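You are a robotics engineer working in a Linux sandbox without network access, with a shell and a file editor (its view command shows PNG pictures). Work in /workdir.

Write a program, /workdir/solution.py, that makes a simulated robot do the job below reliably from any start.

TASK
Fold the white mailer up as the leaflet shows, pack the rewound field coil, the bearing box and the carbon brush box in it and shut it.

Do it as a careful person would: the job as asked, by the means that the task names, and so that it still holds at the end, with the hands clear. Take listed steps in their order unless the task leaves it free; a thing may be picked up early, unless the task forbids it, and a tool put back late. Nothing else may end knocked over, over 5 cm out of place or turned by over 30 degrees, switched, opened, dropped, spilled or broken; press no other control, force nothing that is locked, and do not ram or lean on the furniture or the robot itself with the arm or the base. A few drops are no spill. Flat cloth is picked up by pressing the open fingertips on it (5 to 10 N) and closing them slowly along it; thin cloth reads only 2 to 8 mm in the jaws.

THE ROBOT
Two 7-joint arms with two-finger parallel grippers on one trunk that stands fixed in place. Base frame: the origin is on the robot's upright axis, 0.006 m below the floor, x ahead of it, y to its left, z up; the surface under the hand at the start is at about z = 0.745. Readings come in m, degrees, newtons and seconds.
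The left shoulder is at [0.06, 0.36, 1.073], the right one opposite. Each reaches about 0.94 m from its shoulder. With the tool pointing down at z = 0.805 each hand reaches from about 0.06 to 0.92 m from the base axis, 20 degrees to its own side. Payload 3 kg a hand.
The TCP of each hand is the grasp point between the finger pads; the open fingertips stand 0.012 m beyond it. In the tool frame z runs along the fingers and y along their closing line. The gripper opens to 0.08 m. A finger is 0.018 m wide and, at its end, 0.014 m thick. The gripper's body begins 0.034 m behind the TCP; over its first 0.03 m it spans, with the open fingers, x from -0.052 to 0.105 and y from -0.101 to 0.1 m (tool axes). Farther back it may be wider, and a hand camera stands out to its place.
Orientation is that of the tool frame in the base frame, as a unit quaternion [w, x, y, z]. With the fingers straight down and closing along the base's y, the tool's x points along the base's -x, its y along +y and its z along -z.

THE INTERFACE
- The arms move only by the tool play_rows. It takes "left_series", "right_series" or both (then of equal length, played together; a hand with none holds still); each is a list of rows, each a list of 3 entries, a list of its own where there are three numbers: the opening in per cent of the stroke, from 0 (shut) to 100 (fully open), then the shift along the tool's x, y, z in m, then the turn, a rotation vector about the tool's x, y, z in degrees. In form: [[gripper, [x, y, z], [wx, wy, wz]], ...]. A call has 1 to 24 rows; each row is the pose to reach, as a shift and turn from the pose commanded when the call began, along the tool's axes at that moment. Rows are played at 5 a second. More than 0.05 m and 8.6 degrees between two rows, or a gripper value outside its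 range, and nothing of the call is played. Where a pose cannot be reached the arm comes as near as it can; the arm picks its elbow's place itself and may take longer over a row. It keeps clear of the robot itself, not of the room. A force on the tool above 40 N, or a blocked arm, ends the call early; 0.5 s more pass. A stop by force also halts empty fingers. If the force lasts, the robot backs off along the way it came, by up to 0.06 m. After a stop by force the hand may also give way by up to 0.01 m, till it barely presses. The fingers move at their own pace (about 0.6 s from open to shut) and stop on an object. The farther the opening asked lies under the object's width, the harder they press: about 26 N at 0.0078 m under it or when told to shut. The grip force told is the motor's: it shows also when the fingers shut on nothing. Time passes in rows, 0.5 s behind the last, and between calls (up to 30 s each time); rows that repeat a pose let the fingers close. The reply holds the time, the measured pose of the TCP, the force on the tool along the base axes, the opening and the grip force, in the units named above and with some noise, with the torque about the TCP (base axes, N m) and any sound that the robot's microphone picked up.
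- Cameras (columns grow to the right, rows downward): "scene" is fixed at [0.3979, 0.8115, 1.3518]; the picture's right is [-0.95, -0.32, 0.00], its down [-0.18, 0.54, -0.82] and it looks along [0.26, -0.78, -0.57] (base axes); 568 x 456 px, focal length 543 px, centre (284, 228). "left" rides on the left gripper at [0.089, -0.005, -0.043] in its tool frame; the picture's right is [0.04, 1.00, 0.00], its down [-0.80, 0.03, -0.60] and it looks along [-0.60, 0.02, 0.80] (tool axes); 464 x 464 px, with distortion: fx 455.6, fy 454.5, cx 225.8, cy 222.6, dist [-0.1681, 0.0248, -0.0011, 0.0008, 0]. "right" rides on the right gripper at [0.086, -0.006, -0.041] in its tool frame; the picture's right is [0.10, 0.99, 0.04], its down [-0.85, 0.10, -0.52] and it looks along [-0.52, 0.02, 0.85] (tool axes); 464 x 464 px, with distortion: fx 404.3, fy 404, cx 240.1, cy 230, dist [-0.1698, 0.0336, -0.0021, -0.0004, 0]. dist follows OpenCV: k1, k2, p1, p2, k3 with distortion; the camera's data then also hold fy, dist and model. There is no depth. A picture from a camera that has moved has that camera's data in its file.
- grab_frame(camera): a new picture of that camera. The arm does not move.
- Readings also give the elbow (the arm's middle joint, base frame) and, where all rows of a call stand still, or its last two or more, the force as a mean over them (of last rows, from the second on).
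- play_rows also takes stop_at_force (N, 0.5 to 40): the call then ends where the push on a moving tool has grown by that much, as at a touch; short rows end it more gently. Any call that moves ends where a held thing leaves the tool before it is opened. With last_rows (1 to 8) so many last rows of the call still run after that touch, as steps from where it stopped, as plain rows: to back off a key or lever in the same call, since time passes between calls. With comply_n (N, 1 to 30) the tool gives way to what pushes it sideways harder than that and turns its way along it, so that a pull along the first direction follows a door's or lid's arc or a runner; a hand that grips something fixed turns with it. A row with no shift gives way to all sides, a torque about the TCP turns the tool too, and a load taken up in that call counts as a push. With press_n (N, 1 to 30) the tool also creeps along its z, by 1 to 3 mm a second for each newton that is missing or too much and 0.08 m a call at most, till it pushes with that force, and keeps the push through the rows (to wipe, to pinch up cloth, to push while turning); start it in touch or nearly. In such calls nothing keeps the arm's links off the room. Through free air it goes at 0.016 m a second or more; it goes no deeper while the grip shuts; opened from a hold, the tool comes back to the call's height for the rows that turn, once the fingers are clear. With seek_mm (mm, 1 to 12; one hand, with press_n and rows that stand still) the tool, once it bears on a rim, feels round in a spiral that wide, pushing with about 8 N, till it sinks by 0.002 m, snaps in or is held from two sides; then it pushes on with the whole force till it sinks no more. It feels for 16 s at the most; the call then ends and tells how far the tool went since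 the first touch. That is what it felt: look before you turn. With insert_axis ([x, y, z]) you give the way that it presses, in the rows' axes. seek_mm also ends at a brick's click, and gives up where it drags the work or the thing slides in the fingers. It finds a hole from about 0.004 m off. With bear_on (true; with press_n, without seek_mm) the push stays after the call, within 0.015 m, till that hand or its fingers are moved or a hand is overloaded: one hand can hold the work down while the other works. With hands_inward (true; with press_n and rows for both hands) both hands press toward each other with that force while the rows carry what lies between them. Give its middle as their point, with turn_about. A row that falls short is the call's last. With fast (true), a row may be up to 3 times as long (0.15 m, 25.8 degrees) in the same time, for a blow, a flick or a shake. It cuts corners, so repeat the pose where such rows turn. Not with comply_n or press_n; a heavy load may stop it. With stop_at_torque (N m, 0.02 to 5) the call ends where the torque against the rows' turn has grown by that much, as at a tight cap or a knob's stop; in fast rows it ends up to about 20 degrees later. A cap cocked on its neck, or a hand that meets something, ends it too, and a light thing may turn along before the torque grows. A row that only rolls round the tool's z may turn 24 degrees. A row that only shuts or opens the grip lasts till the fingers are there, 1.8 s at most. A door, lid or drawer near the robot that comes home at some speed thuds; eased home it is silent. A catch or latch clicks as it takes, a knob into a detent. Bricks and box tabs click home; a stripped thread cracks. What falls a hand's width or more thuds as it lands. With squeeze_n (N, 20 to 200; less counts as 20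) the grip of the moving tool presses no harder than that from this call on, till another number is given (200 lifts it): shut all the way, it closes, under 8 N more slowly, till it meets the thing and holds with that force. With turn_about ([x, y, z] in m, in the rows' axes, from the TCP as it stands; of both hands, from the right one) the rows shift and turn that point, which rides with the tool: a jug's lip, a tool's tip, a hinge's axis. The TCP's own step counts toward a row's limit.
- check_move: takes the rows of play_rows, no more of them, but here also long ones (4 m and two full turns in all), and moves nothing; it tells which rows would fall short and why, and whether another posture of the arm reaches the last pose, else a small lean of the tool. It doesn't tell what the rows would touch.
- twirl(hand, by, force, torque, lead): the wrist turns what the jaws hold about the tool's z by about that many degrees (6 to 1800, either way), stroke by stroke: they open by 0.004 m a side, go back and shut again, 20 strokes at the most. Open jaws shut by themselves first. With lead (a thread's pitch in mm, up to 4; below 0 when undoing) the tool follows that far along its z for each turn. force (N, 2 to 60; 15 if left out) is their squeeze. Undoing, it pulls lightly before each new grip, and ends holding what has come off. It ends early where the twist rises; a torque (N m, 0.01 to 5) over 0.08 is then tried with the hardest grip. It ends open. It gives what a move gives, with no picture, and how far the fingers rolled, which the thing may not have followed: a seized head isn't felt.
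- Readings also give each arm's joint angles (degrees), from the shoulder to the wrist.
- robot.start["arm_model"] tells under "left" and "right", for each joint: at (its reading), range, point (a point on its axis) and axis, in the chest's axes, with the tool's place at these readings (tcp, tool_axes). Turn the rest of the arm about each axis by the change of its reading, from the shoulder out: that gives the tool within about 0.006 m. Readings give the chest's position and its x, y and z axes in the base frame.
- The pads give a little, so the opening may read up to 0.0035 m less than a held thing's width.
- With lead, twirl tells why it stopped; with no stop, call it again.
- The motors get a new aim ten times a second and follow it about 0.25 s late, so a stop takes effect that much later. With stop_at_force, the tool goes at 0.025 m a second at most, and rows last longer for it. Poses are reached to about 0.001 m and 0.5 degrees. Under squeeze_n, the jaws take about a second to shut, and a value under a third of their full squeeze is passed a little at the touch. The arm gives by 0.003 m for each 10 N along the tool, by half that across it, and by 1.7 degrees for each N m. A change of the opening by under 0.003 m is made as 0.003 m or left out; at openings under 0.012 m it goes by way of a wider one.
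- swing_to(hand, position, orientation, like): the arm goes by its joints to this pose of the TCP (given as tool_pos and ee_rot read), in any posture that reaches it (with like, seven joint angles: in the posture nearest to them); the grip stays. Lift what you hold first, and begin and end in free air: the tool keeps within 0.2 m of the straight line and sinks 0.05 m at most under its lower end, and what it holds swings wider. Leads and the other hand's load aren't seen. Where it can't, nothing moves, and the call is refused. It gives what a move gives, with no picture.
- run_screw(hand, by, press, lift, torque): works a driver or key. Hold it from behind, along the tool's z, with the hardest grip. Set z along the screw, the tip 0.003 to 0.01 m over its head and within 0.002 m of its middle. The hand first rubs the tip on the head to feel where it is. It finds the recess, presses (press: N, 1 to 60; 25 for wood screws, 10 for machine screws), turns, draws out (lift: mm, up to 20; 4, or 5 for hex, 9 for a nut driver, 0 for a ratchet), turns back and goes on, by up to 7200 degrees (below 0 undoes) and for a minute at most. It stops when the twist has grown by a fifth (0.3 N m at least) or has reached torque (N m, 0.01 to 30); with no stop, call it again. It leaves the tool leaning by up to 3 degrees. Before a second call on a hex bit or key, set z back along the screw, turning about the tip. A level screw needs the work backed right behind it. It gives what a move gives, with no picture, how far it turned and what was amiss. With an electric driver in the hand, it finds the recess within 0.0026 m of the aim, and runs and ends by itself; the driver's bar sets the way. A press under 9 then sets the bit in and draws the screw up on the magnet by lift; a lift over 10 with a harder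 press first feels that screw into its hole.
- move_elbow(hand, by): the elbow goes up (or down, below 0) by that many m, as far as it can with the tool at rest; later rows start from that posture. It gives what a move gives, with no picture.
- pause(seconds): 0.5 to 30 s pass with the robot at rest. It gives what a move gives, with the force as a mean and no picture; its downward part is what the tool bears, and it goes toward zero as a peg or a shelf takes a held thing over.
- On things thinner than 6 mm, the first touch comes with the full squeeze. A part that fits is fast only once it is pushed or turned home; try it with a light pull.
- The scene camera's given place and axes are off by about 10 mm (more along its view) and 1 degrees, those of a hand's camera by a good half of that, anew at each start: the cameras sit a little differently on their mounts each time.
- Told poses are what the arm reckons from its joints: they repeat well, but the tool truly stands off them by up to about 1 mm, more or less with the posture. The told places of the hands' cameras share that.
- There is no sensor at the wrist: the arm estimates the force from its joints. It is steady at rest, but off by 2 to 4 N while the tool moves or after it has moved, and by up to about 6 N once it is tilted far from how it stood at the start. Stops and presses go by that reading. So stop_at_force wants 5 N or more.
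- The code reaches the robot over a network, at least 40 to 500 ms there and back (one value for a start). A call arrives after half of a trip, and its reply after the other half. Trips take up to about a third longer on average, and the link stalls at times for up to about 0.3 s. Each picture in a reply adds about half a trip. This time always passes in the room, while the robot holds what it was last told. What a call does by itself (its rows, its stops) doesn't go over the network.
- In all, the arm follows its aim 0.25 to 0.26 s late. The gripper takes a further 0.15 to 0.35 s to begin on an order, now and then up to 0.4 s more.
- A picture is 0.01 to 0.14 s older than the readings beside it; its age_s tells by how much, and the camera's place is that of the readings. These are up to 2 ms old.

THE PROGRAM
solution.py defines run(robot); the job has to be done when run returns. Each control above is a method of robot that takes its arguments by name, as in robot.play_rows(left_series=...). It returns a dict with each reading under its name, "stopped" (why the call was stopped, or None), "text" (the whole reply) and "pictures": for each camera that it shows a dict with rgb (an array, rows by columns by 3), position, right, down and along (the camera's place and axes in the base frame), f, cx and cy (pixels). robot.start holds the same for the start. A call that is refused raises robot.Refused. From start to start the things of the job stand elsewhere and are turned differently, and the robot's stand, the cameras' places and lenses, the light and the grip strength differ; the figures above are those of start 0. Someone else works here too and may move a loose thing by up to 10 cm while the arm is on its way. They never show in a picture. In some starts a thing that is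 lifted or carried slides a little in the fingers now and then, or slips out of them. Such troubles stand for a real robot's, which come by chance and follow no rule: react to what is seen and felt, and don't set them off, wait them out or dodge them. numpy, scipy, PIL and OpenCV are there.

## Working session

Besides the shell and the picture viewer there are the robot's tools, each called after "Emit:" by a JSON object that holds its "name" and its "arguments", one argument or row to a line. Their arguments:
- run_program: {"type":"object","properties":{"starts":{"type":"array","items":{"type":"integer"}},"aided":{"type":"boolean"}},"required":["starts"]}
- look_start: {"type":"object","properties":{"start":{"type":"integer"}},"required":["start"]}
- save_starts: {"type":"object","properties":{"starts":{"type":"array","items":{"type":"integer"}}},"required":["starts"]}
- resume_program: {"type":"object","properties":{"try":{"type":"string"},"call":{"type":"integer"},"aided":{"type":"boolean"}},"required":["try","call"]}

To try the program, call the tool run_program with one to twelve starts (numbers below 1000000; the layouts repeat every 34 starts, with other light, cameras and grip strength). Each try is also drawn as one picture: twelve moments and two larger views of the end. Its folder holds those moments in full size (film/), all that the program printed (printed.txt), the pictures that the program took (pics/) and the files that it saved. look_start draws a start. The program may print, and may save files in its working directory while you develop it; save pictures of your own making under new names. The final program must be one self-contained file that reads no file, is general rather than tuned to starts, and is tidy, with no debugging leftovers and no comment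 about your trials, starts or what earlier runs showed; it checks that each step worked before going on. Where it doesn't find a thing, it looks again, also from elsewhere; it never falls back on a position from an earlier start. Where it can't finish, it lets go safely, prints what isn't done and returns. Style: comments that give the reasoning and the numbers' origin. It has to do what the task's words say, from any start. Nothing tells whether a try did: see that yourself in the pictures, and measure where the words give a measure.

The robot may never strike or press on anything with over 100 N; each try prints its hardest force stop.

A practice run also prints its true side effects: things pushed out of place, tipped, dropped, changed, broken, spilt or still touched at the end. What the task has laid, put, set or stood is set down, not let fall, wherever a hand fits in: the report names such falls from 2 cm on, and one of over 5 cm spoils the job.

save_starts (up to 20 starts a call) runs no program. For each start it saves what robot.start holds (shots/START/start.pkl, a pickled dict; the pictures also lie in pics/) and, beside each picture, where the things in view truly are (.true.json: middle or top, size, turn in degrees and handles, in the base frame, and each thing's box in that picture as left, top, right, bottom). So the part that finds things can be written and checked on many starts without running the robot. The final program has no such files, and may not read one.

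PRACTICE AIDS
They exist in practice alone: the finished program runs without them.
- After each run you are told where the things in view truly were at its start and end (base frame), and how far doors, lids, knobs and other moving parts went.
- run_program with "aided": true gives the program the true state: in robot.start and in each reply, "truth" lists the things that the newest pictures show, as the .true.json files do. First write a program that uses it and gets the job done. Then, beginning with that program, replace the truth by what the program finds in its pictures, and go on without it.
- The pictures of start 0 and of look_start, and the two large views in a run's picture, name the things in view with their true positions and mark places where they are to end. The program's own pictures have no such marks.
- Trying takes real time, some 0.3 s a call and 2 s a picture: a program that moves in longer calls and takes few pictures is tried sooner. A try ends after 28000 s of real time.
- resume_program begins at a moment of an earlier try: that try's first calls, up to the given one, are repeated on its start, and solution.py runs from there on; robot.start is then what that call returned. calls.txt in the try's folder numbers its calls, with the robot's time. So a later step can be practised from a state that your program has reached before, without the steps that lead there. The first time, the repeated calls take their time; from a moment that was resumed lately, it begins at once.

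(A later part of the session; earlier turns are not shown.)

```bash
cd /workdir && cat src/4_move.py src/5_fold.py
```

```text
# ---------------------------------------------------------------- moving the goods and the blank

NOTCH = np.array([151.0, 63.0])   # the inner corner between an ear and a side wall of the flat blank
CARRY = 45                        # fingertip height at which a held thing clears the others
GRIP_HEIGHT = 7                   # clears the card and leaves 9 mm or more of the goods between the pads


def upright(side, x, y, twist=0):
    """Fingers down and camera to the robot; beyond 750 mm the hand has to lean to reach."""
    return tool(90 - twist, 0, np.interp(stretch(side, x, y), (750, 860), (0, 38)))


def distance_to(mask):
    """For each point of the bench map, how far the nearest one in `mask` is."""
    return 2 * ndimage.distance_transform_edt(~mask)


def best_point(cost):
    return BENCH_MAP[np.unravel_index(cost.argmin(), cost.shape)]


def feel_bench(arms, bare):
    """The height of the bench top, felt where the wood is bare all round."""
    x, y, _ = best_point(np.hypot(BENCH_MAP[..., 0], BENCH_MAP[..., 1] - 520) - 20 * np.minimum(distance_to(~bare), 70))
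    side = nearer_hand(x)
    arms.move_both({side: at((x, y, 40), tool(90)), -side: mirrored(ASIDE, -side)}, {side: 0}, over=150, hold=1)
    height = arms.feel_down(side, 70, step=3)
    arms.nudge(side, z=60)
    if height is None:
        raise Setback("the bench top was not felt")
    return height


def slide_blank(arms, blank, goal):
    """Two fingertips in opposite notches cage the blank, without squeezing it, and slide it toward
    `goal`.  The arms allow the line between them 70 degrees either way, so a large turn takes two goes."""
    yaw = turn_vector(blank[:3, :3])[2]
    choices = []
    for diagonal in ((1, 1), (1, -1)):
        line = wrapped(yaw + diagonal[1] * np.degrees(np.arctan2(*NOTCH[::-1])), 180)
        swing = np.clip(line - yaw, -70, 70) - line
        choices.append((abs(line) > 70, round(abs(yaw + swing)), abs(line), swing, diagonal))
    *_, swing, diagonal = min(choices)
    right_corner = np.array(diagonal) * np.sign(blank[0, :2] @ (NOTCH * diagonal))
    half_tip = np.array([14, 9])

    def in_notch(side, T, gap, z):
        x, y, _ = apply(T, (*side * right_corner * (NOTCH + abs(T[:2, :2].T) @ half_tip + gap), 0))
        return resting((x, y, z), upright(side, x, y))

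    arms.move_both({side: [in_notch(side, blank, 14, z) for z in (50, 7)] for side in SIDES},
                   dict.fromkeys(SIDES, 0), over=120, hold=1)
    ride = {}
    for side in SIDES:
        felt = arms.feel_down(side, 10, step=1)   # None beyond the bench's edge
        if felt is not None and felt > 2:
            raise Setback("a fingertip came down on the card")
        ride[side] = (felt or 0) + 1.2
        arms.move(side, in_notch(side, blank, 14, ride[side]))
    arms.move_both({side: in_notch(side, blank, 2, ride[side]) for side in SIDES}, step=5)
    # Shifting comes first: only at the goal is there sure to be room for turning.
    way = apply(goal, BLANK_MIDDLE) - apply(blank, BLANK_MIDDLE)
    path = [shifted(blank, *way * t) for t in np.linspace(0, 1, 5)]
    path += [path[-1] @ about(BLANK_MIDDLE, "z", a) for a in np.linspace(0, swing, 2 + int(abs(swing) / 3))]
    arms.move_both({side: [in_notch(side, T, 2, ride[side]) for T in path] for side in SIDES}, step=12)
    arms.move_both({side: [in_notch(side, path[-1], 8, z) for z in (ride[side], 50)] for side in SIDES})


def pick_up(arms, name, place, crosswise):
    """Take a thing across its width, or `crosswise` to that.  Returns the hand that holds it."""
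    x, y, heading = place
    side = nearer_hand(x)
    _, length, width = GOODS[name]
    twist = wrapped(wrapped(heading + 90, 90 if length == width else 180) + 90 * crosswise, 180)
    opening = min((length if crosswise else width) + 26, OPEN)
    grip = resting((x, y, GRIP_HEIGHT), upright(side, x, y, twist), corners=tip_corners(width / 2))
    arms.move(side, [shifted(grip, z=70), shifted(grip, z=22)], opening, step=40, hold=1)
    if arms.move(side, grip, step=4, stop_at_force=7) and arms.tip(side)[2] > 12:
        raise Setback(f"a finger came down on something at the {name}")
    arms.move(side, None, 0, hold=4, squeeze_n=20)   # the gentlest grip, for the cartons' sake
    check_grip(arms, side, 12, length + 10, "the " + name)
    arms.nudge(side, z=CARRY - GRIP_HEIGHT, step=10)
    check_grip(arms, side, 12, length + 10, "the " + name)
    return side


def set_down(arms, side, name, spot_on):
    """Lower the held thing toward the pose `spot_on` till it stands, and let go of it."""
    check_grip(arms, side, 12, OPEN, "the " + name)
    arms.move(side, shifted(spot_on, z=22), hold=1)
    arms.move(side, shifted(spot_on, z=-8), step=2, stop_at_force=5)
    arms.nudge(side, z=0.5)
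    arms.jaws(side, arms.opening(side) + 8, squeeze_n=200)
    arms.move(side, arms.here(side) @ pose((0, 0, -70)), step=12)


def park(arms, side, name, x, y):
    standing = resting((x, y, GRIP_HEIGHT), upright(side, x, y))
    arms.move(side, shifted(standing, z=CARRY - GRIP_HEIGHT))
    set_down(arms, side, name, standing)


def pack(arms, side, name, end):
    """Put the held thing in the middle of the mailer or at one `end`.  The hand is longer than the
    box, so at an end it leans inward: that keeps its palm and the finger's root off the side wall."""
    R = tool(90, -13 * end)
    standing = at((end * (69 - arms.opening(side) / 2), -3, CARD + GRIP_HEIGHT + 4), R)
    # The thing stays low till it is beside the mailer and then goes over the side wall, in front of the lid.
    way_in = nearer_hand(arms.here(side)[0, 3])
    arms.move(side, [at((way_in * 260, -10, CARRY), tool(90)), at((way_in * 190, -10, 90), tool(90)),
                     shifted(standing, z=82)])
    set_down(arms, side, name, standing)


# ---------------------------------------------------------------- folding (all in the mailer frame)
#
# A crease keeps about 0.6 of the angle to which it was bent, less 9 degrees, so each one is bent
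# well past where it is to stay.  The mailer weighs next to nothing: one hand holds it while the
# other folds.  Poses are written for the right hand and mirrored for the left.

def press_down(arms, side, x, y, R, newtons, over=None):
    """Hold the card on the bench with the open fingertips."""
    on_card = mirrored(resting((x, y, CARD), R, corners=tip_corners(OPEN)), side)
    arms.move(side, [shifted(on_card, z=70), shifted(on_card, z=6)], OPEN, over=over)
    arms.move(side, shifted(on_card, z=-newtons / STIFFNESS), step=2.5)


def check_grip(arms, side, least, most, what):
    if not least < arms.opening(side) < most:
        raise Setback(f"the {NAME[side]} hand does not hold {what}")


def pinch_front_wall(arms, side, angle, inward):
    """Take the front wall, near its end, as a handle.  Returns the hand's pose."""
    c, s = cos_sin(angle)
    grip = mirrored(at((55, -61.5 - 50 * c, 1.5 + 50 * s), tool(0, inward, 90 - angle), (0, 0, 0)), side)
    arms.move(side, [shifted(grip, z=70), grip], 70, over=ABOVE_ALL)
    arms.jaws(side, 0)
    check_grip(arms, side, 1.5, 5, "the front wall")
    return grip


def fold_front(arms):
    """The front wall hangs over the bench's edge.  A fingertip gets under it and bends it over to
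    139 degrees, where its ears meet the side walls."""
    def on_wall(angle):
        # The hand straightens on the way, to pass the other one.
        R = tool(np.interp(angle, (30, 100), (55, 80)), *(np.interp(angle, (55, 135), ends) for ends in ((-8, 5), (35, 0))))
        wall = panel_frames({"front": angle})["front"]
        return mirrored(poking(apply(wall, (60, -111.5, 0)), R, -wall[:3, 2]), LEFT)

    holder = tool(90, 0, -45)
    below = shifted(on_wall(0), z=-28)
    arms.move_both({LEFT: shifted(below, y=-25, z=130), RIGHT: at((45, 25, 100), holder)}, {LEFT: 0, RIGHT: OPEN}, step=30)
    press_down(arms, RIGHT, 45, 25, holder, 22)
    arms.move(LEFT, shifted(below, y=-25, z=45), hold=1)
    if arms.move(LEFT, [shifted(below, y=-25), below], step=5, stop_at_force=8):
        raise Setback("there is no room under the front wall")
    arms.move(LEFT, [on_wall(a) for a in np.linspace(0, 139, 18)], step=10, hold=1)
    arms.move(LEFT, [on_wall(a) for a in np.linspace(139, 55, 8)] + [shifted(on_wall(55), z=60)])
    arms.nudge(RIGHT, z=70)


def fold_back(arms, place):
    """Lift the blank by its front wall, take the right lid wing from the side and swing lid and
    back wall over together: the back wall's crease has the longest lever, so only it gives.
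    On the way the blank is brought back from the bench's edge, to `place` (base frame)."""
    def wing_grip(angle, tilt=0, width=0, inset=0, slant=0):
        flat = at((125, 199.5 - inset, 1.5), tool(180, 55, slant - 90), (0, width / 2, 0))
        return about(FRONT_CREASE, "x", tilt) @ panel_frames({"back": angle})["back"] @ flat

    under = wing_grip(20, width=OPEN, slant=28)   # slanted to keep the hand's body off the bench
    arms.move(RIGHT, shifted(under, x=90, z=80), OPEN, over=200)
    handle = pinch_front_wall(arms, LEFT, 90, 0)
    arms.frame = place
    arms.move(LEFT, pose((0, 0, 65), turn("y", -17)) @ handle, step=10)
    arms.move(RIGHT, [shifted(under, x=60), under])
    check_grip(arms, LEFT, 1.5, 5, "the front wall")
    arms.move_both({LEFT: handle, RIGHT: wing_grip(4, 23, OPEN)}, step=10)
    # The jaws lag two rows behind the arm, so they are told each opening that much earlier.
    arms.move(RIGHT, [wing_grip(4, 23, w) for w in (70, 55, 40, 25, 10, 3, 3)], [60, 45, 30, 15, 5, 0, 0], hold=2)
    check_grip(arms, RIGHT, 1.5, 5, "the lid wing")
    arms.move(RIGHT, [wing_grip(a, np.interp(a, (4, 50), (23, 0))) for a in np.linspace(4, 90, 14)])
    # The upright lid holds the blank down while the left hand moves out of its way.
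    arms.move(RIGHT, wing_grip(90, inset=4), step=2)
    arms.move(LEFT, None, 50)
    arms.move(LEFT, [shifted(handle, z=40), shifted(handle, x=-150, z=40)], OPEN)
    press_down(arms, LEFT, 200, 0, tool(0, 20), 18)
    arms.move(RIGHT, [wing_grip(a, inset=2) for a in np.linspace(90, 137, 9)], hold=2)
    arms.move(RIGHT, [wing_grip(a, inset=2) for a in np.linspace(135, 64, 11)])
    arms.jaws(RIGHT, 60)
    arms.move_both({RIGHT: arms.here(RIGHT) @ pose((0, 0, -60)), LEFT: shifted(arms.here(LEFT), z=60)})


def fold_ear(arms, side, wall, wall_angle, over):
    """Push an ear round to 140 degrees with the shut fingers; it springs back to about 70."""
    end = 1 if wall == "back" else -1
    corners = np.vstack([tip_corners(0), tip_corners(0) - (0, 0, 10)]) - (0, 0, TIP)

    def on_ear(angle, gap=0):
        # These leans keep the hand's body clear of the bench, the lid and its wing.
        if wall == "back":
            R = tool(np.interp(angle, (0, 112), (152, 230)), 50, np.interp(angle, (0, 40, 112), (-5, 0, 21)))
        else:
            R = tool(np.interp(angle, (0, 112), (160, 130)), np.interp(angle, (60, 140), (40, 25)), -5)
        name = (wall + " ear", RIGHT)
        ear = panel_frames({wall: wall_angle + 3 * cos_sin(angle)[1], name: angle})[name]
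        out = -ear[:3, 2]
        return mirrored(at(apply(ear, (133, end * 96.5, 0)) + out * (gap - (corners @ R.T @ out).min()), R), side)

    start = on_ear(0, 8)
    arms.move(side, [shifted(start, x=side * 70, z=50), shifted(start, x=side * 45, z=10), start], 0, over=over)
    arms.move(side, [on_ear(a) for a in np.linspace(0, 140, 14)], hold=1)
    arms.move(side, [on_ear(a) for a in np.linspace(140, 60, 7)] + [shifted(on_ear(60), x=side * 50, z=50)])


def fold_ears(arms, side, angles):
    press_down(arms, -side, 200, 0, tool(0, 20), 18, ABOVE_ALL)
    over = ABOVE_ALL
    for wall in ("back", "front"):
        if angles[wall + " ear", side] < 55:
            fold_ear(arms, side, wall, angles[wall], over)
            over = None


def astride(side, x, z, inward, width):
    """Jaws across the side wall, camera to the robot: the inner fingertip is at (x, z)."""
    return mirrored(at((x, 0, z), tool(90, inward, 8), (0, width / 2 + 7, TIP)), side)


# Places (x, z, lean) of the fingertip that pushes a side wall from 45 degrees to upright.
STANDING_UP = [(170, 76, 35), (140, 90, 28), (115, 95, 18), (97, 95, 14)]


def raise_side(arms, side, handle, over=None):
    """The other hand lifts the mailer by `handle` so that this one gets under the side wall."""
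    under = mirrored(at((205, 0, 31), tool(180, 65)), side)
    arms.move(side, [shifted(under, x=side * 60, z=70), shifted(under, x=side * 55, z=5)], 0, over=over)
    arms.move(-side, pose((0, 0, 45), turn("y", -10 * side)) @ handle, step=10)
    arms.move(side, under)
    arms.move(-side, handle, step=10)
    check_grip(arms, -side, 1.5, 5, "the front wall")
    half_up = mirrored(at((192, 0, 55), tool(150, 50)), side)
    arms.move(side, [half_up] + [astride(side, *place, 0) for place in STANDING_UP], step=10)


def hold_ears(side, width, y=0, z=0):
    """Nearly level fingers lying on the top edges of both ears of a side."""
    return mirrored(at((96, y, z + np.interp(width, (6, 20, 38, 56, 80), (54, 59, 65, 69, 72))), tool(180, 70)), side)


def draw_walls_upright(arms, side):
    """The fingers on the ears close and draw them together, which turns front and back wall
    upright.  The ears sink as they go, so the hand follows them down with a steady 11 N."""
    z = -1.0
    # The back wall starts farther from upright, so the hand first moves toward the front.
    for y, widths in ((0, [80, 80, 80]), (0, [72, 64, 56]), (0, [50, 44, 38]), (0, [32, 26, 20]), (0, [15, 10])):
        arms.move(side, [hold_ears(side, w, y, z) for w in widths], widths, step=4, hold=2)
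        z += np.clip((arms.force(side)[2] - 11) / STIFFNESS, -2, 2)
    arms.move(side, hold_ears(side, 10, 0, z))


def roll_side(arms, side):
    """From the upright side wall on: the inner finger rolls its upper half over the ears and down,
    the jaws squeeze it against the outer wall and the hand presses its tabs into their slots."""
    def squeezing(width, z=0):
        # The outer pad bears on the wall's top edge.  Leaning 12 degrees, the inner finger lifts
        # the tabs a little as it closes; level, they would lock on the floor short of the slots.
        x = np.interp(width, (14, 46), (99.5, 104))
        return mirrored(at((x, -3, 65 + z), tool(90, -12, 8), (0, -max(width, 14) / 2, TIP - 36)), side)

    arms.clicked = False
    arms.move(side, [astride(side, 95, 97, 10, w) for w in (5, 15, 30, 46)], [15, 30, 46, 46])
    over = [astride(side, *place, 46) for place in ((80, 101, 5), (62, 92, 0), (52, 73, 0), (52, 50, 0))]
    arms.move(side, over + [squeezing(46, 1)], step=8)
    for widths in ([38, 32, 27], [23, 19, 16], [12]):
        arms.move(side, [squeezing(w) for w in widths], widths, hold=2)
    for z in (-5, -8, -11):
        if not arms.clicked:
            arms.move(side, squeezing(14, z), step=2)
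    if arms.clicked:
        # The tabs catch early; with the jaws loose, the palm (46 behind the tips) levels the top.
        arms.move(side, squeezing(14, -2), step=3)
        arms.jaws(side, 30)
        arms.move(side, mirrored(at((95, 0, 27), tool(90)), side), step=3)
        arms.move(side, mirrored(at((95, 0, 15), tool(90)), side), step=2, hold=1)
    arms.nudge(side, z=12, width=46)
    arms.nudge(side, z=70)
    return arms.clicked


def crease_first_side(arms, side, front_angle):
    """Bend the side wall up once, so that it stays off the bench when both hands have let go."""
    handle = pinch_front_wall(arms, -side, front_angle + 8, 0)
    raise_side(arms, side, handle, ABOVE_ALL)
    arms.move(side, [astride(side, *place, 0) for place in STANDING_UP[::-1] + [(200, 62, 35), (250, 80, 35)]], step=12)
    arms.jaws(-side, 60)
    arms.nudge(-side, z=60)


def lock_first_side(arms, side):
    """The wall only rolls over ears that are down, so the other hand keeps front and back wall
    upright by the other two ears.  That also holds the mailer on the bench."""
    on_ears = hold_ears(-side, OPEN, 8)
    arms.move_both({-side: [shifted(on_ears, x=-side * 90, z=70), shifted(on_ears, x=-side * 40, z=25),
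                            shifted(on_ears, z=12)],
                    side: [astride(side, 240, 130, 35, 0), astride(side, 230, 70, 35, 0)]},
                   {-side: OPEN, side: 0}, over=ABOVE_ALL)
    arms.move(-side, shifted(on_ears, z=-1), step=3)
    arms.move(side, [astride(side, *place, 0) for place in [(195, 62, 35)] + STANDING_UP], step=8)
    draw_walls_upright(arms, -side)
    locked = roll_side(arms, side)
    arms.nudge(-side, z=35)
    arms.nudge(-side, x=-side * 90, z=20)
    return locked


def lock_second_side(arms, side):
    """Front and back wall now stand by themselves, and their ears lie on this side wall.  The open
    jaws go in between the ears and spread, which bends both to 170 degrees: they stay at 90."""
    def between_ears(x, z=42):
        return mirrored(at((x, 0, z), tool(180, 60)), side)

    handle = pinch_front_wall(arms, -side, 88, 25)
    arms.move(side, [between_ears(190, 120), between_ears(155)], 50, over=ABOVE_ALL)
    arms.move(side, between_ears(62), step=10)
    arms.move(side, [between_ears(62)] * 3, [60, 68, 73], hold=3)
    arms.move(side, None, 50, hold=1)
    arms.move(side, between_ears(155), step=12)
    raise_side(arms, side, handle)
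    locked = roll_side(arms, side)
    arms.jaws(-side, 50)
    arms.nudge(-side, z=70)
    return locked


def front_fingertip(R, width):
    """Inner and outer edge of that fingertip which is nearer to the robot."""
    return np.array([[0, -np.sign(R[1, 1]) * y, TIP] for y in (width / 2, width / 2 + 14)])


def fold_wing(arms, side):
    """With the lid upright, one finger goes round the wing's crease and the other stays behind the
    lid; then the jaws squeeze the wing flat on the lid, which also makes a firm hold of the lid."""
    R = tool(180, 80)

    def on_wing(angle, gap=0):
        wing = panel_frames({"back": 90, ("wing", RIGHT): angle})["wing", RIGHT]
        out = -wing[:3, 2]
        place = apply(wing, (121, 197, 0)) + out * (gap + 1.5 * abs(out[0]))
        return mirrored(poking(place, R, out, front_fingertip(R, 50)), side)

    start = on_wing(0, 12)
    arms.move(side, [shifted(start, x=side * 90, z=60), shifted(start, x=side * 50), start], 50, over=ABOVE_ALL)
    arms.move(side, [on_wing(a) for a in np.linspace(0, 155, 17)])
    shutting = [mirrored(at((56, y, 137), R), side) for y in (68, 64, 62, 61, 60)]
    arms.move(side, shutting, [35, 25, 15, 5, 0], hold=2)
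    check_grip(arms, side, 4.5, 12, "the lid and its wing")


def let_wing_go(arms, side):
    arms.nudge(side, y=-12, width=50, hold=2)
    arms.nudge(side, x=side * 40, y=-2, step=8)
    arms.nudge(side, x=side * 80, z=20)


def on_tuck(angle, gap=0):
    """The left hand's front finger on the tuck flap of the upright lid.  At 108 degrees the jaws,
    38 apart, clasp the corner: that finger lies on the flap and the other one behind the lid."""
    R = tool(0, 10, np.interp(angle, (0, 108), (-20, -30)))
    tuck = panel_frames({"back": 90, "tuck": angle})["tuck"]
    out = -tuck[:3, 2]
    place = apply(tuck, (0, 244 + np.interp(angle, (50, 108), (44, 37)), 0)) + out * gap
    return mirrored(resting(place, R, out, front_fingertip(R, 38)), LEFT)


def shut_lid(arms):
    """Fold both wings and the tuck flap, and swing the lid down with the flap held in."""
    def on_lid(angle, ahead, width):
        place = apply(panel_frames({"back": 90, "lid": angle})["lid"], (0, 217, -1.5))
        return mirrored(at(place, tool(0, 10, ahead), (0, -width / 2, TIP)), LEFT)

    # The left hand steadies the lid by its flap and presses the box on the bench through it.
    flap = mirrored(at((30, 61.5, 212), tool(0, 10)), LEFT)
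    arms.move(LEFT, [shifted(flap, z=50), flap], 70, over=ABOVE_ALL)
    arms.jaws(LEFT, 0)
    check_grip(arms, LEFT, 1.5, 5, "the tuck flap")
    arms.nudge(LEFT, z=-3)
    fold_wing(arms, RIGHT)
    arms.jaws(LEFT, 50)
    fold_wing(arms, LEFT)
    let_wing_go(arms, LEFT)
    start = on_tuck(0, 15)
    arms.move(LEFT, [shifted(start, z=50), start], 38, over=ABOVE_ALL)
    arms.move(LEFT, [on_tuck(a) for a in np.linspace(0, 108, 16)], step=8)
    let_wing_go(arms, RIGHT)
    # The flap's tip passes inside the front wall if it is bent by 104 degrees or more.
    arms.move(LEFT, [about(LID_CREASE, "x", a) @ on_tuck(108) for a in np.linspace(0, 72, 19)])
    # Now the flap is 16 mm in.  The front finger makes way and the other one presses the lid home.
    arms.move(LEFT, [on_lid(72, 30, 46), on_lid(73, 20, 60), on_lid(74, 15, 60)], 60)
    arms.move(LEFT, [on_lid(a, 10, 60) for a in (78, 82, 86, 89, 92)], step=3, hold=2)
    arms.nudge(LEFT, z=60)
```

```bash
cd /workdir && cat src/6_job.py dev/aid.py; for f in full res last show build; do echo "--- $f"; cat $f; done; cat dev/kin.py dev/clear.py dev/data.py
```

```text
# ---------------------------------------------------------------- the job

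class Unfinished(Exception):
    """A step failed for good."""


class Job:
    def __init__(self, robot):
        self.arms = Arms(robot)
        self.eyes = Eyes(self.arms)
        self.room = self.inland = self.goal = None

    def let_go(self):
        """Open both hands a little and draw them back along their fingers."""
        for side in SIDES:
            for distance in (0, 70):
                try:
                    self.arms.move(side, self.arms.here(side) @ pose((0, 0, -distance)),
                                   max(self.arms.width[side], min(self.arms.opening(side) + 15 * (not distance), OPEN)),
                                   step=10, hold=2, squeeze_n=200)
                except Setback as setback:
                    print("while letting go:", setback)

    def persist(self, what, step, *arguments, tries=4):
        for attempt in range(tries):
            try:
                return step(*arguments, attempt)
            except Setback as setback:
                print(f"{what}, attempt {attempt + 1}: {setback}")
                self.let_go()
        raise Unfinished(what)

    def blank(self):
        return inverse(self.eyes.bench) @ self.eyes.mailer

    def take_stock(self, attempt):
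        eyes = self.eyes
        views = eyes.survey(250 + 50 * attempt)
        eyes.find_blank(views)
        eyes.bench = shifted(eyes.bench, z=feel_bench(self.arms, eyes.bare_wood(views)[0]))
        eyes.calibrate(views)
        bare, self.edge = eyes.bare_wood(views)
        self.inland = apply(inverse(self.edge), BENCH_MAP)[..., 1]
        points = BENCH_MAP + (0, 0, GOODS_TOP)
        colours = eyes.colours(views, points)
        eyes.places = {name: spot(name, points, colours, eyes.wood) for name in GOODS}
        ours = np.zeros(bare.shape, np.uint8)
        for *_, outline in PANELS.values():
            corners = apply(self.blank(), np.pad(outline, ((0, 0), (0, 1))))
            cv2.fillConvexPoly(ours, np.int32((corners - BENCH_MAP[0, 0])[:, :2] / 2), 1)
        for places in eyes.places.values():
            for place in places[:1]:
                ours[np.linalg.norm(BENCH_MAP[..., :2] - place[:2], axis=-1) < 45] = 1
        self.room = distance_to(~bare & (distance_to(ours > 0) > 25) & (self.inland > 25))
        # First the front wall (124 from the middle) is to overhang by 30; then all lies on the bench again.
        self.brink, self.goal = (self.edge @ pose((0, y, 0)) for y in (94, 130))

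    def in_the_way(self, points):
        """How deep these points lie in the space that the blank and the hands will sweep."""
        start, end = (apply(T, BLANK_MIDDLE) for T in (self.blank(), self.brink))
        x, y, _ = np.moveaxis(abs(apply(inverse(self.goal), points)), -1, 0)
        return np.max([300 - np.linalg.norm(points - middle, axis=-1) for middle in np.linspace(start, end, 5)]
                      + [np.minimum(410 - x, 170 - y), 335 - x], axis=0)

    def clear_away(self, name, attempt):
        places = self.eyes.places
        place = self.eyes.find(name)
        if self.in_the_way(np.array([*place[:2], 0])) < 5:
            return
        side = nearer_hand(place[0])
        shortfalls = [self.in_the_way(BENCH_MAP) + 5, (120 - self.room) / 2, 2 * (55 - self.inland),
                      stretch(side, BENCH_MAP[..., 0], BENCH_MAP[..., 1]) - 750, -side * BENCH_MAP[..., 0]]
        shortfalls += [90 - np.linalg.norm(BENCH_MAP[..., :2] - other[:2], axis=-1)
                       for key in GOODS if key != name for other in places[key][:1]]
        x, y, _ = best_point(np.linalg.norm(BENCH_MAP[..., :2] - place[:2], axis=-1) + 30 * np.maximum(shortfalls, 0).sum(0))
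        pick_up(self.arms, name, place, attempt == 2)
        places[name].insert(0, np.array([x, y]))
        park(self.arms, side, name, x, y)

    def square_blank(self, attempt):
        eyes = self.eyes
        for _ in range(4):
            eyes.find_blank(eyes.views_from(eyes.bench, [pose((250, 380, 500), tool(55, 0, -7))]))
            off = inverse(self.brink) @ self.blank()
            if abs(off[0, 3]) < 20 and abs(off[1, 3]) < 10 and abs(turn_vector(off[:3, :3])[2]) < 4:
                poses = [pose((130, -190, 330), tool(115, 10)), pose((260, -120, 350), tool(60)), pose((170, 60, 330), tool(5, 0))]
                return eyes.calibrate(eyes.views_from(eyes.mailer, poses))
            slide_blank(self.arms, self.blank(), self.brink)
        raise Setback("the blank does not follow the fingers")

    def fold(self, what, action, expected):
        def step(attempt):
            if attempt:
                self.eyes.watch()
            action()
            self.eyes.watch(expected)
            if any(self.eyes.angles[name] < angle - 15 for name, angle in expected.items()):
                raise Setback("it did not stay folded")
        self.persist(what, step, tries=1)

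    def put_in(self, name, end, attempt):
        side = pick_up(self.arms, name, self.eyes.find(name), attempt == 2)
        self.arms.frame = self.eyes.mailer
        pack(self.arms, side, name, end)

    def do(self, first=0, last=99):
        arms, eyes = self.arms, self.eyes
        if not first:
            self.persist("finding the blank", self.take_stock)
            for name in GOODS:
                self.persist(f"setting the {name} aside", self.clear_away, name)
            self.persist("laying the blank square", self.square_blank)
            eyes.watch()
        def back():
            eyes.mailer = eyes.bench @ self.goal
            fold_back(arms, eyes.mailer)
        def packing():
            for name, end in zip(GOODS, (RIGHT, LEFT, 0)):
                self.persist(f"packing the {name}", self.put_in, name, end)
        for step in [("front", lambda: fold_front(arms), {"front": 67}),
            ("back", back, {"back": 61}),
            ("ears", lambda: fold_ears(arms, 1, eyes.angles), {("front ear", 1): 70, ("back ear", 1): 70}),
            ("ears", lambda: fold_ears(arms, -1, eyes.angles), {("front ear", -1): 70, ("back ear", -1): 70}),
            ("crease", lambda: crease_first_side(arms, RIGHT, eyes.angles["front"]), {("outer", RIGHT): 45}),
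            ("lock1", lambda: lock_first_side(arms, RIGHT), {(n, RIGHT): 90 for n in ("outer", "top", "inner")}),
            ("lock2", lambda: lock_second_side(arms, LEFT), {(n, LEFT): 90 for n in ("outer", "top", "inner")}),
            ("pack", packing, {}),
            ("shut", lambda: shut_lid(arms), {"lid": 90})][max(first-1,0):last]:
            self.fold(*step)


def run(robot):
    try:
        Job(robot).do()
    except Unfinished as what:
        print(f"Not done: {what}, and all that comes after it.")
"""development harness: logs every move (with the truth when aided) and every watch"""
import core,sys,pickle,traceback,builtins
from core import *
LONG={'front wall':'front','back wall':'back','lid':'lid','tuck flap':'tuck'}; SH={'front':'F','back':'B','lid':'L','tuck':'T','floor':'_'}
for s in SIDES:
    for a,k,b in (('front ear','front ear','fe'),('back ear','back ear','be'),('outer wall','outer','o'),('wall top','top','t'),('inner wall','inner','i'),('lid wing','wing','w')):
        LONG[NAME[s]+' '+a]=(k,s); SH[k,s]=NAME[s][0]+b
class S: n=0; ang={}; shown={}; box=None; things={}; log=[]; watches=[]; fresh=set(); cheat=False; job=None; states={}; finds=[]
def out(*a):
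    with open('out.txt','a') as f: builtins.print(*a,file=f)
def both(*a): out('##',*a); builtins.print(*a)
core.print=both
f=lambda v,d=0:','.join(f'{round(float(x),d)+0.:.{d}f}' for x in v)
def absorb(truth):
    T={t['name']:t for t in truth}; S.things.update(T)
    a={LONG[n[13:]]:t['now'] for n,t in T.items() if 'now' in t and n[13:] in LONG}
    if 'white mailer' in T:
        A=[(0,0,1.5)]; B=[T['white mailer']['centre']]
        for n,p in {'front wall':(0,-61.5),'back wall':(0,61.5),'left outer wall':(-98,0),'right outer wall':(98,0)}.items():
            if 'white mailer '+n in T: A.append((*p,1.5)); B.append(T['white mailer '+n]['pivot'])
        A=np.array(A); B=np.array(B)*1000
        R=turn('z',T['white mailer']['yaw']) if np.linalg.matrix_rank(A-A.mean(0))<2 else Rotation.align_vectors(B-B.mean(0),A-A.mean(0))[0].as_matrix()
        S.box=pose(B.mean(0)-R@A.mean(0),R)
        for k,sg in (('front',-1),('back',1)):
            for side in ('left','right'):
                t=T.get(f'white mailer {side} {k} ear')
                if t and k not in a: v=R.T@t['axis']*(sg if side=='left' else -sg); a[k]=np.degrees(np.arctan2(v[2],sg*v[1]))
    S.ang.update(a); S.fresh|=set(a)
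_call=Arms.call
def call(a,control,**k):
    old=a.reading; r=_call(a,control,**k); S.n+=1
    if control=='swing_to': h=k['hand']; out('   ~',S.n,h,f(old[h+'_joint angles']),'>',f(r[h+'_joint angles']),f(1000*(np.array(r[h+'_tool_pos'])-k['position']),1))
    if 'truth' in r: absorb(r['truth'])
    x={p:q for p,q in r.items() if ('out of reach' in p or p in('stopped','heard')) and q}
    if x and 'as was asked' not in str(x): out('   !',S.n,str(x)[:200],*([f(r[NAME[s]+'_joint angles']) for s in SIDES] if 'reach' in str(x) else []))
    return r
Arms.call=call
_play=Arms.play
def play(a,rows,options):
    try: return _play(a,rows,options)
    finally:
        fr=[x for x in traceback.extract_stack() if x.name not in('play','move','move_both','nudge','jaws','feel_down')][-1]
        o=f'{S.n} {fr.name}:{fr.lineno}'
        for s in SIDES:
            if s in rows or np.linalg.norm(a.force(s))>7: o+=f' {NAME[s][0].upper()}[{f(a.tip(s))} F{f(a.force(s))} g{a.opening(s):.1f}]'
        if S.box is not None and S.job.eyes.mailer is not None:
            D=inverse(S.job.eyes.mailer)@S.box; b=f'{f(D[:3,3])}/{f(turn_vector(D[:3,:3]))}'
            if b!=S.shown.get('box'): o+=' box '+b; S.shown['box']=b
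            ch={k:v for k,v in S.ang.items() if abs(v-S.shown.get(k,0))>2.4}; S.shown.update(ch); o+=' '+' '.join(f'{SH[k]}={v:.0f}' for k,v in ch.items())
        out(o); S.log.append(dict(n=S.n,frame=a.frame,box=S.box,ang=dict(S.ang),meas={s:a.measured(s) for s in SIDES},w={s:a.opening(s) for s in SIDES},q={s:a.reading[NAME[s]+'_joint angles'] for s in SIDES}))
Arms.play=play
_view=Eyes.view
def view(e,side):
    v=_view(e,side); v.args=(side,v.lens,e.arms.measured(side),e.arms.opening(side)); v.err=e.errors[side].copy(); S.last=v; return v
Eyes.view=view
_watch=Eyes.watch
def watch(e,*a,**k):
    r=_watch(e,*a,**k); j=S.job
    S.states[S.n]=pickle.dumps(({k:v for k,v in vars(e).items() if k!='arms'},{k:v for k,v in vars(j).items() if k not in('arms','eyes')},e.arms.told,e.arms.width,e.arms.frame,S.ang,S.shown)); return r
Eyes.watch=watch
_read=getattr(Eyes,'read_mailer',None)
def read(e,views,expected=None):
    rec=dict(n=S.n,views=[(v.args,v.err) for v in views],before=(e.mailer.copy(),dict(e.angles)),expected=expected,box=S.box,ang=dict(S.ang),white=e.white,wood=e.wood); S.watches.append(rec); r=True
    if S.cheat:
        e.mailer=pose((*S.box[:2,3],e.bench[2,3]),turn('z',np.degrees(np.arctan2(S.box[1,0],S.box[0,0])))); e.angles.update(expected or {}); e.angles.update(S.ang)
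    else: r=_read(e,views,expected)
    o=f'== {S.n} watch moved {f((inverse(rec["before"][0])@e.mailer)[:2,3])},{turn_vector((inverse(rec["before"][0])@e.mailer)[:3,:3])[2]:.0f}d'
    if S.box is not None: D=inverse(e.mailer)@S.box; o+=f' err {f(D[:3,3],1)}/{f(turn_vector(D[:3,:3]),1)}'
    out(o,' '.join(f'{SH[k]}={v:.0f}'+(f'({S.ang[k]:.0f})' if abs(S.ang.get(k,v)-v)>3 else '') for k,v in e.angles.items() if abs(v-rec['before'][1][k])>3 or abs(S.ang.get(k,v)-v)>3)); return r
Eyes.read_mailer=read
_cal=Eyes.calibrate
def cal(e,views):
    r=_cal(e,views); B=inverse(e.bench)@e.mailer; o=f'== {S.n} calibrate at {f(B[:2,3])},{turn_vector(B[:3,:3])[2]:.0f}d'
    if S.box is not None: D=inverse(e.mailer)@S.box; o+=f' err {f(D[:3,3],1)}/{turn_vector(D[:3,:3])[2]:.1f}'
    out(o); return r
Eyes.calibrate=cal
_look=Eyes.look_at
def look(e,name,x,y):
    p=_look(e,name,x,y); o=f'== {S.n} look {name.split()[1]} {p if p is None else f(p)}'; t=S.things.get(name)
    if t and p is not None: o+=f' err {f(p[:2]-apply(inverse(e.bench),np.array(t["centre"])*1000)[:2])},{wrapped(p[2]-t["yaw"]-90,90):.0f}d'
    S.finds.append((name,x,y,S.last.args,S.last.err,e.bench,e.white,e.wood,t)); out(o); return p
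Eyes.look_at=look
_init=Job.__init__
def init(j,robot): _init(j,robot); S.job=j
Job.__init__=init
def guarded(fn):
    try: fn()
    except Unfinished as u: both('unfinished',u)
    finally: pickle.dump(dict(log=S.log,watches=S.watches,states=S.states,finds=S.finds),open('log.pkl','wb'))
def resume(robot,folder,call):
    j=Job(robot); E,J,j.arms.told,j.arms.width,j.arms.frame,S.ang,S.shown=pickle.loads(pickle.load(open(f'/workdir/runs/{folder}/log.pkl','rb'))['states'][call])
    vars(j.eyes).update(E); vars(j).update(J); S.n=call; return j
--- full
#!/bin/bash
cat > /workdir/solution.py <<F
import sys; sys.path.insert(0,'/workdir/dev')
import core, aid
def run(robot):
    aid.S.cheat=${1:-True}
    aid.guarded(lambda:core.run(robot))
F
/workdir/build
--- res
#!/bin/bash
# ./res folder call firststep laststep [cheat]
cat > /workdir/solution.py <<F
import sys; sys.path.insert(0,'/workdir/dev')
import core, aid
def run(robot):
    aid.S.cheat=${5:-True}
    j=aid.resume(robot,'$1',$2)
    aid.guarded(lambda:j.do($3,$4))
F
/workdir/build
--- last
#!/bin/bash
d=$(ls -d /workdir/runs/*/ | sort -V | tail -1); echo $d; cat $d/out.txt
--- show
#!/usr/bin/env python3
import sys,glob,cv2,numpy as np,os
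a=sys.argv[1:]
ds=sorted(glob.glob('/workdir/runs/*/'),key=lambda d:int(os.path.basename(d[:-1]).split('_')[0]))
d=ds[-1]; sc=1; cols=3; sel=None
for x in a:
    if x.startswith('r'): d=[q for q in ds if int(os.path.basename(q[:-1]).split('_')[0])==int(x[1:])][0]
    elif x.startswith('s'): sc=float(x[1:])
    elif x.startswith('c'): cols=int(x[1:])
    else: sel=x
fs=[f for f in sorted(glob.glob(d+'pics/*.png')) if not os.path.basename(f).startswith('000')]
if sel: fs=eval('fs[%s]'%sel) if ':' in sel else [fs[int(i)] for i in sel.split(',')]
ims=[]
for f in fs:
    i=cv2.imread(f)
    if 'scene' not in f: i=i[::-1,::-1]
    i=cv2.resize(i,(int(464*sc*i.shape[1]/i.shape[0]),int(464*sc)),interpolation=cv2.INTER_CUBIC); cv2.putText(i,os.path.basename(f)[:-4],(3,15),0,.5,(0,255,255),1); ims.append(i)
rows=[np.hstack(ims[i:i+cols]) for i in range(0,len(ims),cols)]; W=max(r.shape[1] for r in rows)
cv2.imwrite('/workdir/tmp/a.png',np.vstack([np.pad(r,((0,0),(0,W-r.shape[1]),(0,0))) for r in rows])); print(d,len(fs))
--- build
#!/bin/bash
cat /workdir/src/[0-9]_*.py > /workdir/dev/core.py
from lib import *
AM=pickle.load(open('/workdir/shots/0/start.pkl','rb'))['arm_model']
CH=np.array([0,0,1073.])
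def _rod(a,t):
    K=np.array([[0,-a[2],a[1]],[a[2],0,-a[0]],[-a[1],a[0],0]]); return np.eye(3)+np.sin(t)*K+(1-np.cos(t))*K@K
class Arm:
    def __init__(s,h):
        m=AM[h]; s.q0=np.array(m['at']); s.lim=np.array(m['range']); s.P=np.array(m['point'])*1000+CH; s.A=np.array([unit(a) for a in m['axis']])
        ax=np.array(m['tool_axes']); s.T0=pose(np.array(m['tcp'])*1000+CH,aim(ax[2],ax[0]))
    def fk(s,q):
        T=np.eye(4); P=[];A=[]
        for i in range(7):
            P.append(app(T,s.P[i])); A.append(T[:3,:3]@s.A[i])
            R=_rod(s.A[i],np.radians(q[i]-s.q0[i])); T=T@pose(s.P[i]-R@s.P[i],R)
        return T@s.T0,np.array(P),np.array(A)
    def ik(s,T,q,it=30,null=0.0):
        q=np.array(q,float)
        for k in range(it):
            X,P,A=s.fk(q); e=np.r_[(T[:3,3]-X[:3,3])/1000,.3*np.radians(rotvec(T[:3,:3]@X[:3,:3].T))]
            if np.linalg.norm(e)<1e-5 and k>0: break
            J=np.vstack([np.cross(A,(X[:3,3]-P)/1000).T,.3*A.T]); w=np.ones(7)
            for _ in range(3):
                Jw=J*w; Ji=Jw.T@np.linalg.inv(Jw@Jw.T+1e-5*np.eye(6)); d=np.degrees(Ji@e)*w
                if null and k==0:
                    g=np.clip(s.lim[:,0]+25-q,0,None)-np.clip(q-s.lim[:,1]+25,0,None); d+=w*((np.eye(7)-Ji@Jw)@(g*null))
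                bad=((q+d>s.lim[:,1])&(q>=s.lim[:,1]-1e-6))|((q+d<s.lim[:,0])&(q<=s.lim[:,0]+1e-6))
                if not bad.any(): break
                w[bad]=0
            d*=min(1,10/max(1e-9,abs(d).max())); q=np.clip(q+d,s.lim[:,0],s.lim[:,1])
        return q,np.linalg.norm(e)*1000
    def follow(s,T,q,null=0.0):
        X=s.fk(q)[0]; D=inv(X)@T; n=int(max(np.linalg.norm(D[:3,3])/30,np.linalg.norm(rotvec(D[:3,:3]))/8))+1
        for i in range(n): q,e=s.ik(blend(X,T,(i+1)/n),q,null=null)
        return q,e
ARM={h:Arm(h) for h in HANDS}
from geo import *
def _pts(p,d=6):
    p=np.array(p,float); o=[]
    for a,b in zip(p,np.roll(p,-1,0)):
        n=int(np.linalg.norm(b-a)/3)+1; o+=[a+(b-a)*i/n for i in range(n)]
    for x in np.arange(p[:,0].min()+3,p[:,0].max(),d):
        for y in np.arange(p[:,1].min()+3,p[:,1].max(),d):
            if cv2.pointPolygonTest(p.astype(np.float32),(float(x),float(y)),False)>0: o.append([x,y])
    o=np.array(o); return np.c_[o,0*o[:,0]+1.5]
PTS={n:_pts(v[3]) for n,v in PAN.items()}
def parts(w):
    P={'body':((-20,-101,-108),(20,101,-34)),'mid':((-28,-45,-108),(28,45,-70)),'block':((-52,-16,-84),(-20,16,-43)),'cam':((75,-16,-85),(108,16,-43)),'stalk':((20,-8,-100),(80,8,-68)),
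       'wrist':((-43,-43,-270),(43,43,-108)),'knob':((20,-78,-145),(78,-20,-108)),'cable':((-6,40,-132),(6,105,-70))}
    for s in (1,-1):
        P[f'root{s}']=((-10,min(s*(w/2+3),s*(w/2+25)),-34),(10,max(s*(w/2+3),s*(w/2+25)),-18))
        P[f'tip{s}']=((-9,min(s*w/2,s*(w/2+14)),-18),(9,max(s*w/2,s*(w/2+14)),12))
    return P
def sd(Q,lo,hi):
    d=np.maximum(np.array(lo)-Q,Q-np.array(hi)); return np.linalg.norm(np.maximum(d,0),axis=1)+np.minimum(d.max(1),0)
def corners(lo,hi,n=2): return np.array(np.meshgrid(*[np.linspace(a,b,n) for a,b in zip(lo,hi)])).reshape(3,-1).T
def cloud(ang,box=np.eye(4)):
    F=frames(ang); return np.vstack([app(box@F[n],PTS[n]) for n in PAN]),np.concatenate([[n]*len(PTS[n]) for n in PAN])
def clearance(T,w,cl,touch=(),edge=-1e9):
    """(distance, part, panel); fingers may touch the panels named"""
    X,N=cl; Q=app(inv(T),X); best=(1e9,); free=~np.isin(N,touch)
    for n,(lo,hi) in parts(w).items():
        fing=n[:3] in('tip','roo'); d=sd(Q,lo,hi)-1.5
        if fing: d=np.where(free,d,1e9)
        i=d.argmin(); best=min(best,(round(d[i],1),n,str(N[i])))
        if not(fing and 'bench' in touch):
            C=app(T,corners(lo,hi,3)); best=min(best,(round(np.maximum(C[:,2],edge-C[:,1]).min(),1),n,'bench'))
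    return best
def between(T1,w1,T2,w2):
    best=(1e9,)
    for (A,wa),(B,wb) in (((T1,w1),(T2,w2)),((T2,w2),(T1,w1))):
        for m,(lo,hi) in parts(wa).items():
            Q=app(inv(B)@A,corners(lo,hi,5))
            for n,(l,h) in parts(wb).items(): best=min(best,(round(sd(Q,l,h).min(),1),m,n))
    return best
def joints(h,path,x=500,y=0,yaw=-90,q=None):
    M=pose([x,y,740],rot('z',yaw)); a=ARM[h]; q=a.q0 if q is None else q; Q=[]; E=0
    for T in path: q,e=a.follow(M@T,q); Q.append(q); E=max(E,e)
    return np.array(Q),E
def draw(frames_,**k):
    cv2.imwrite('/workdir/tmp/a.png',np.vstack([np.hstack(scene(*f,**k)) for f in frames_]))
import pickle,glob
from core import *
N=('rewound field coil','bearing box','carbon brush box')
def survey_sets():
    for f in sorted(glob.glob('/workdir/runs/03[89]_*/data.pkl')):
        D,T=pickle.load(open(f,'rb')); m=T['white mailer']
        z=(m['centre'][2]*1000-1.5+m['foot_top_z'][0]*1000+m['foot_top_z'][1]*1000-3)/3
        F=pose((0,0,z),turn('z',-90)); M=inverse(F)@pose((m['centre'][0]*1000,m['centre'][1]*1000,z),turn('z',m['yaw']))
        yield f.split('/')[-2],F,M,T,[(d[0],View(d[1],d[2],d[3],80)) for d in D]
def img(log): return np.uint8(np.clip(np.nan_to_num(np.exp(log)-10),0,255))[...,::-1].copy()
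def sheet(ims,cols,name='a'):
    h=max(i.shape[0] for i in ims); w=max(i.shape[1] for i in ims)
    ims=[np.pad(i,((0,h-i.shape[0]+2),(0,w-i.shape[1]+2),(0,0))) for i in ims]; ims+=[ims[0]*0]*(-len(ims)%cols)
    cv2.imwrite(f'/workdir/tmp/{name}.png',np.vstack([np.hstack(ims[i:i+cols]) for i in range(0,len(ims),cols)]))
```

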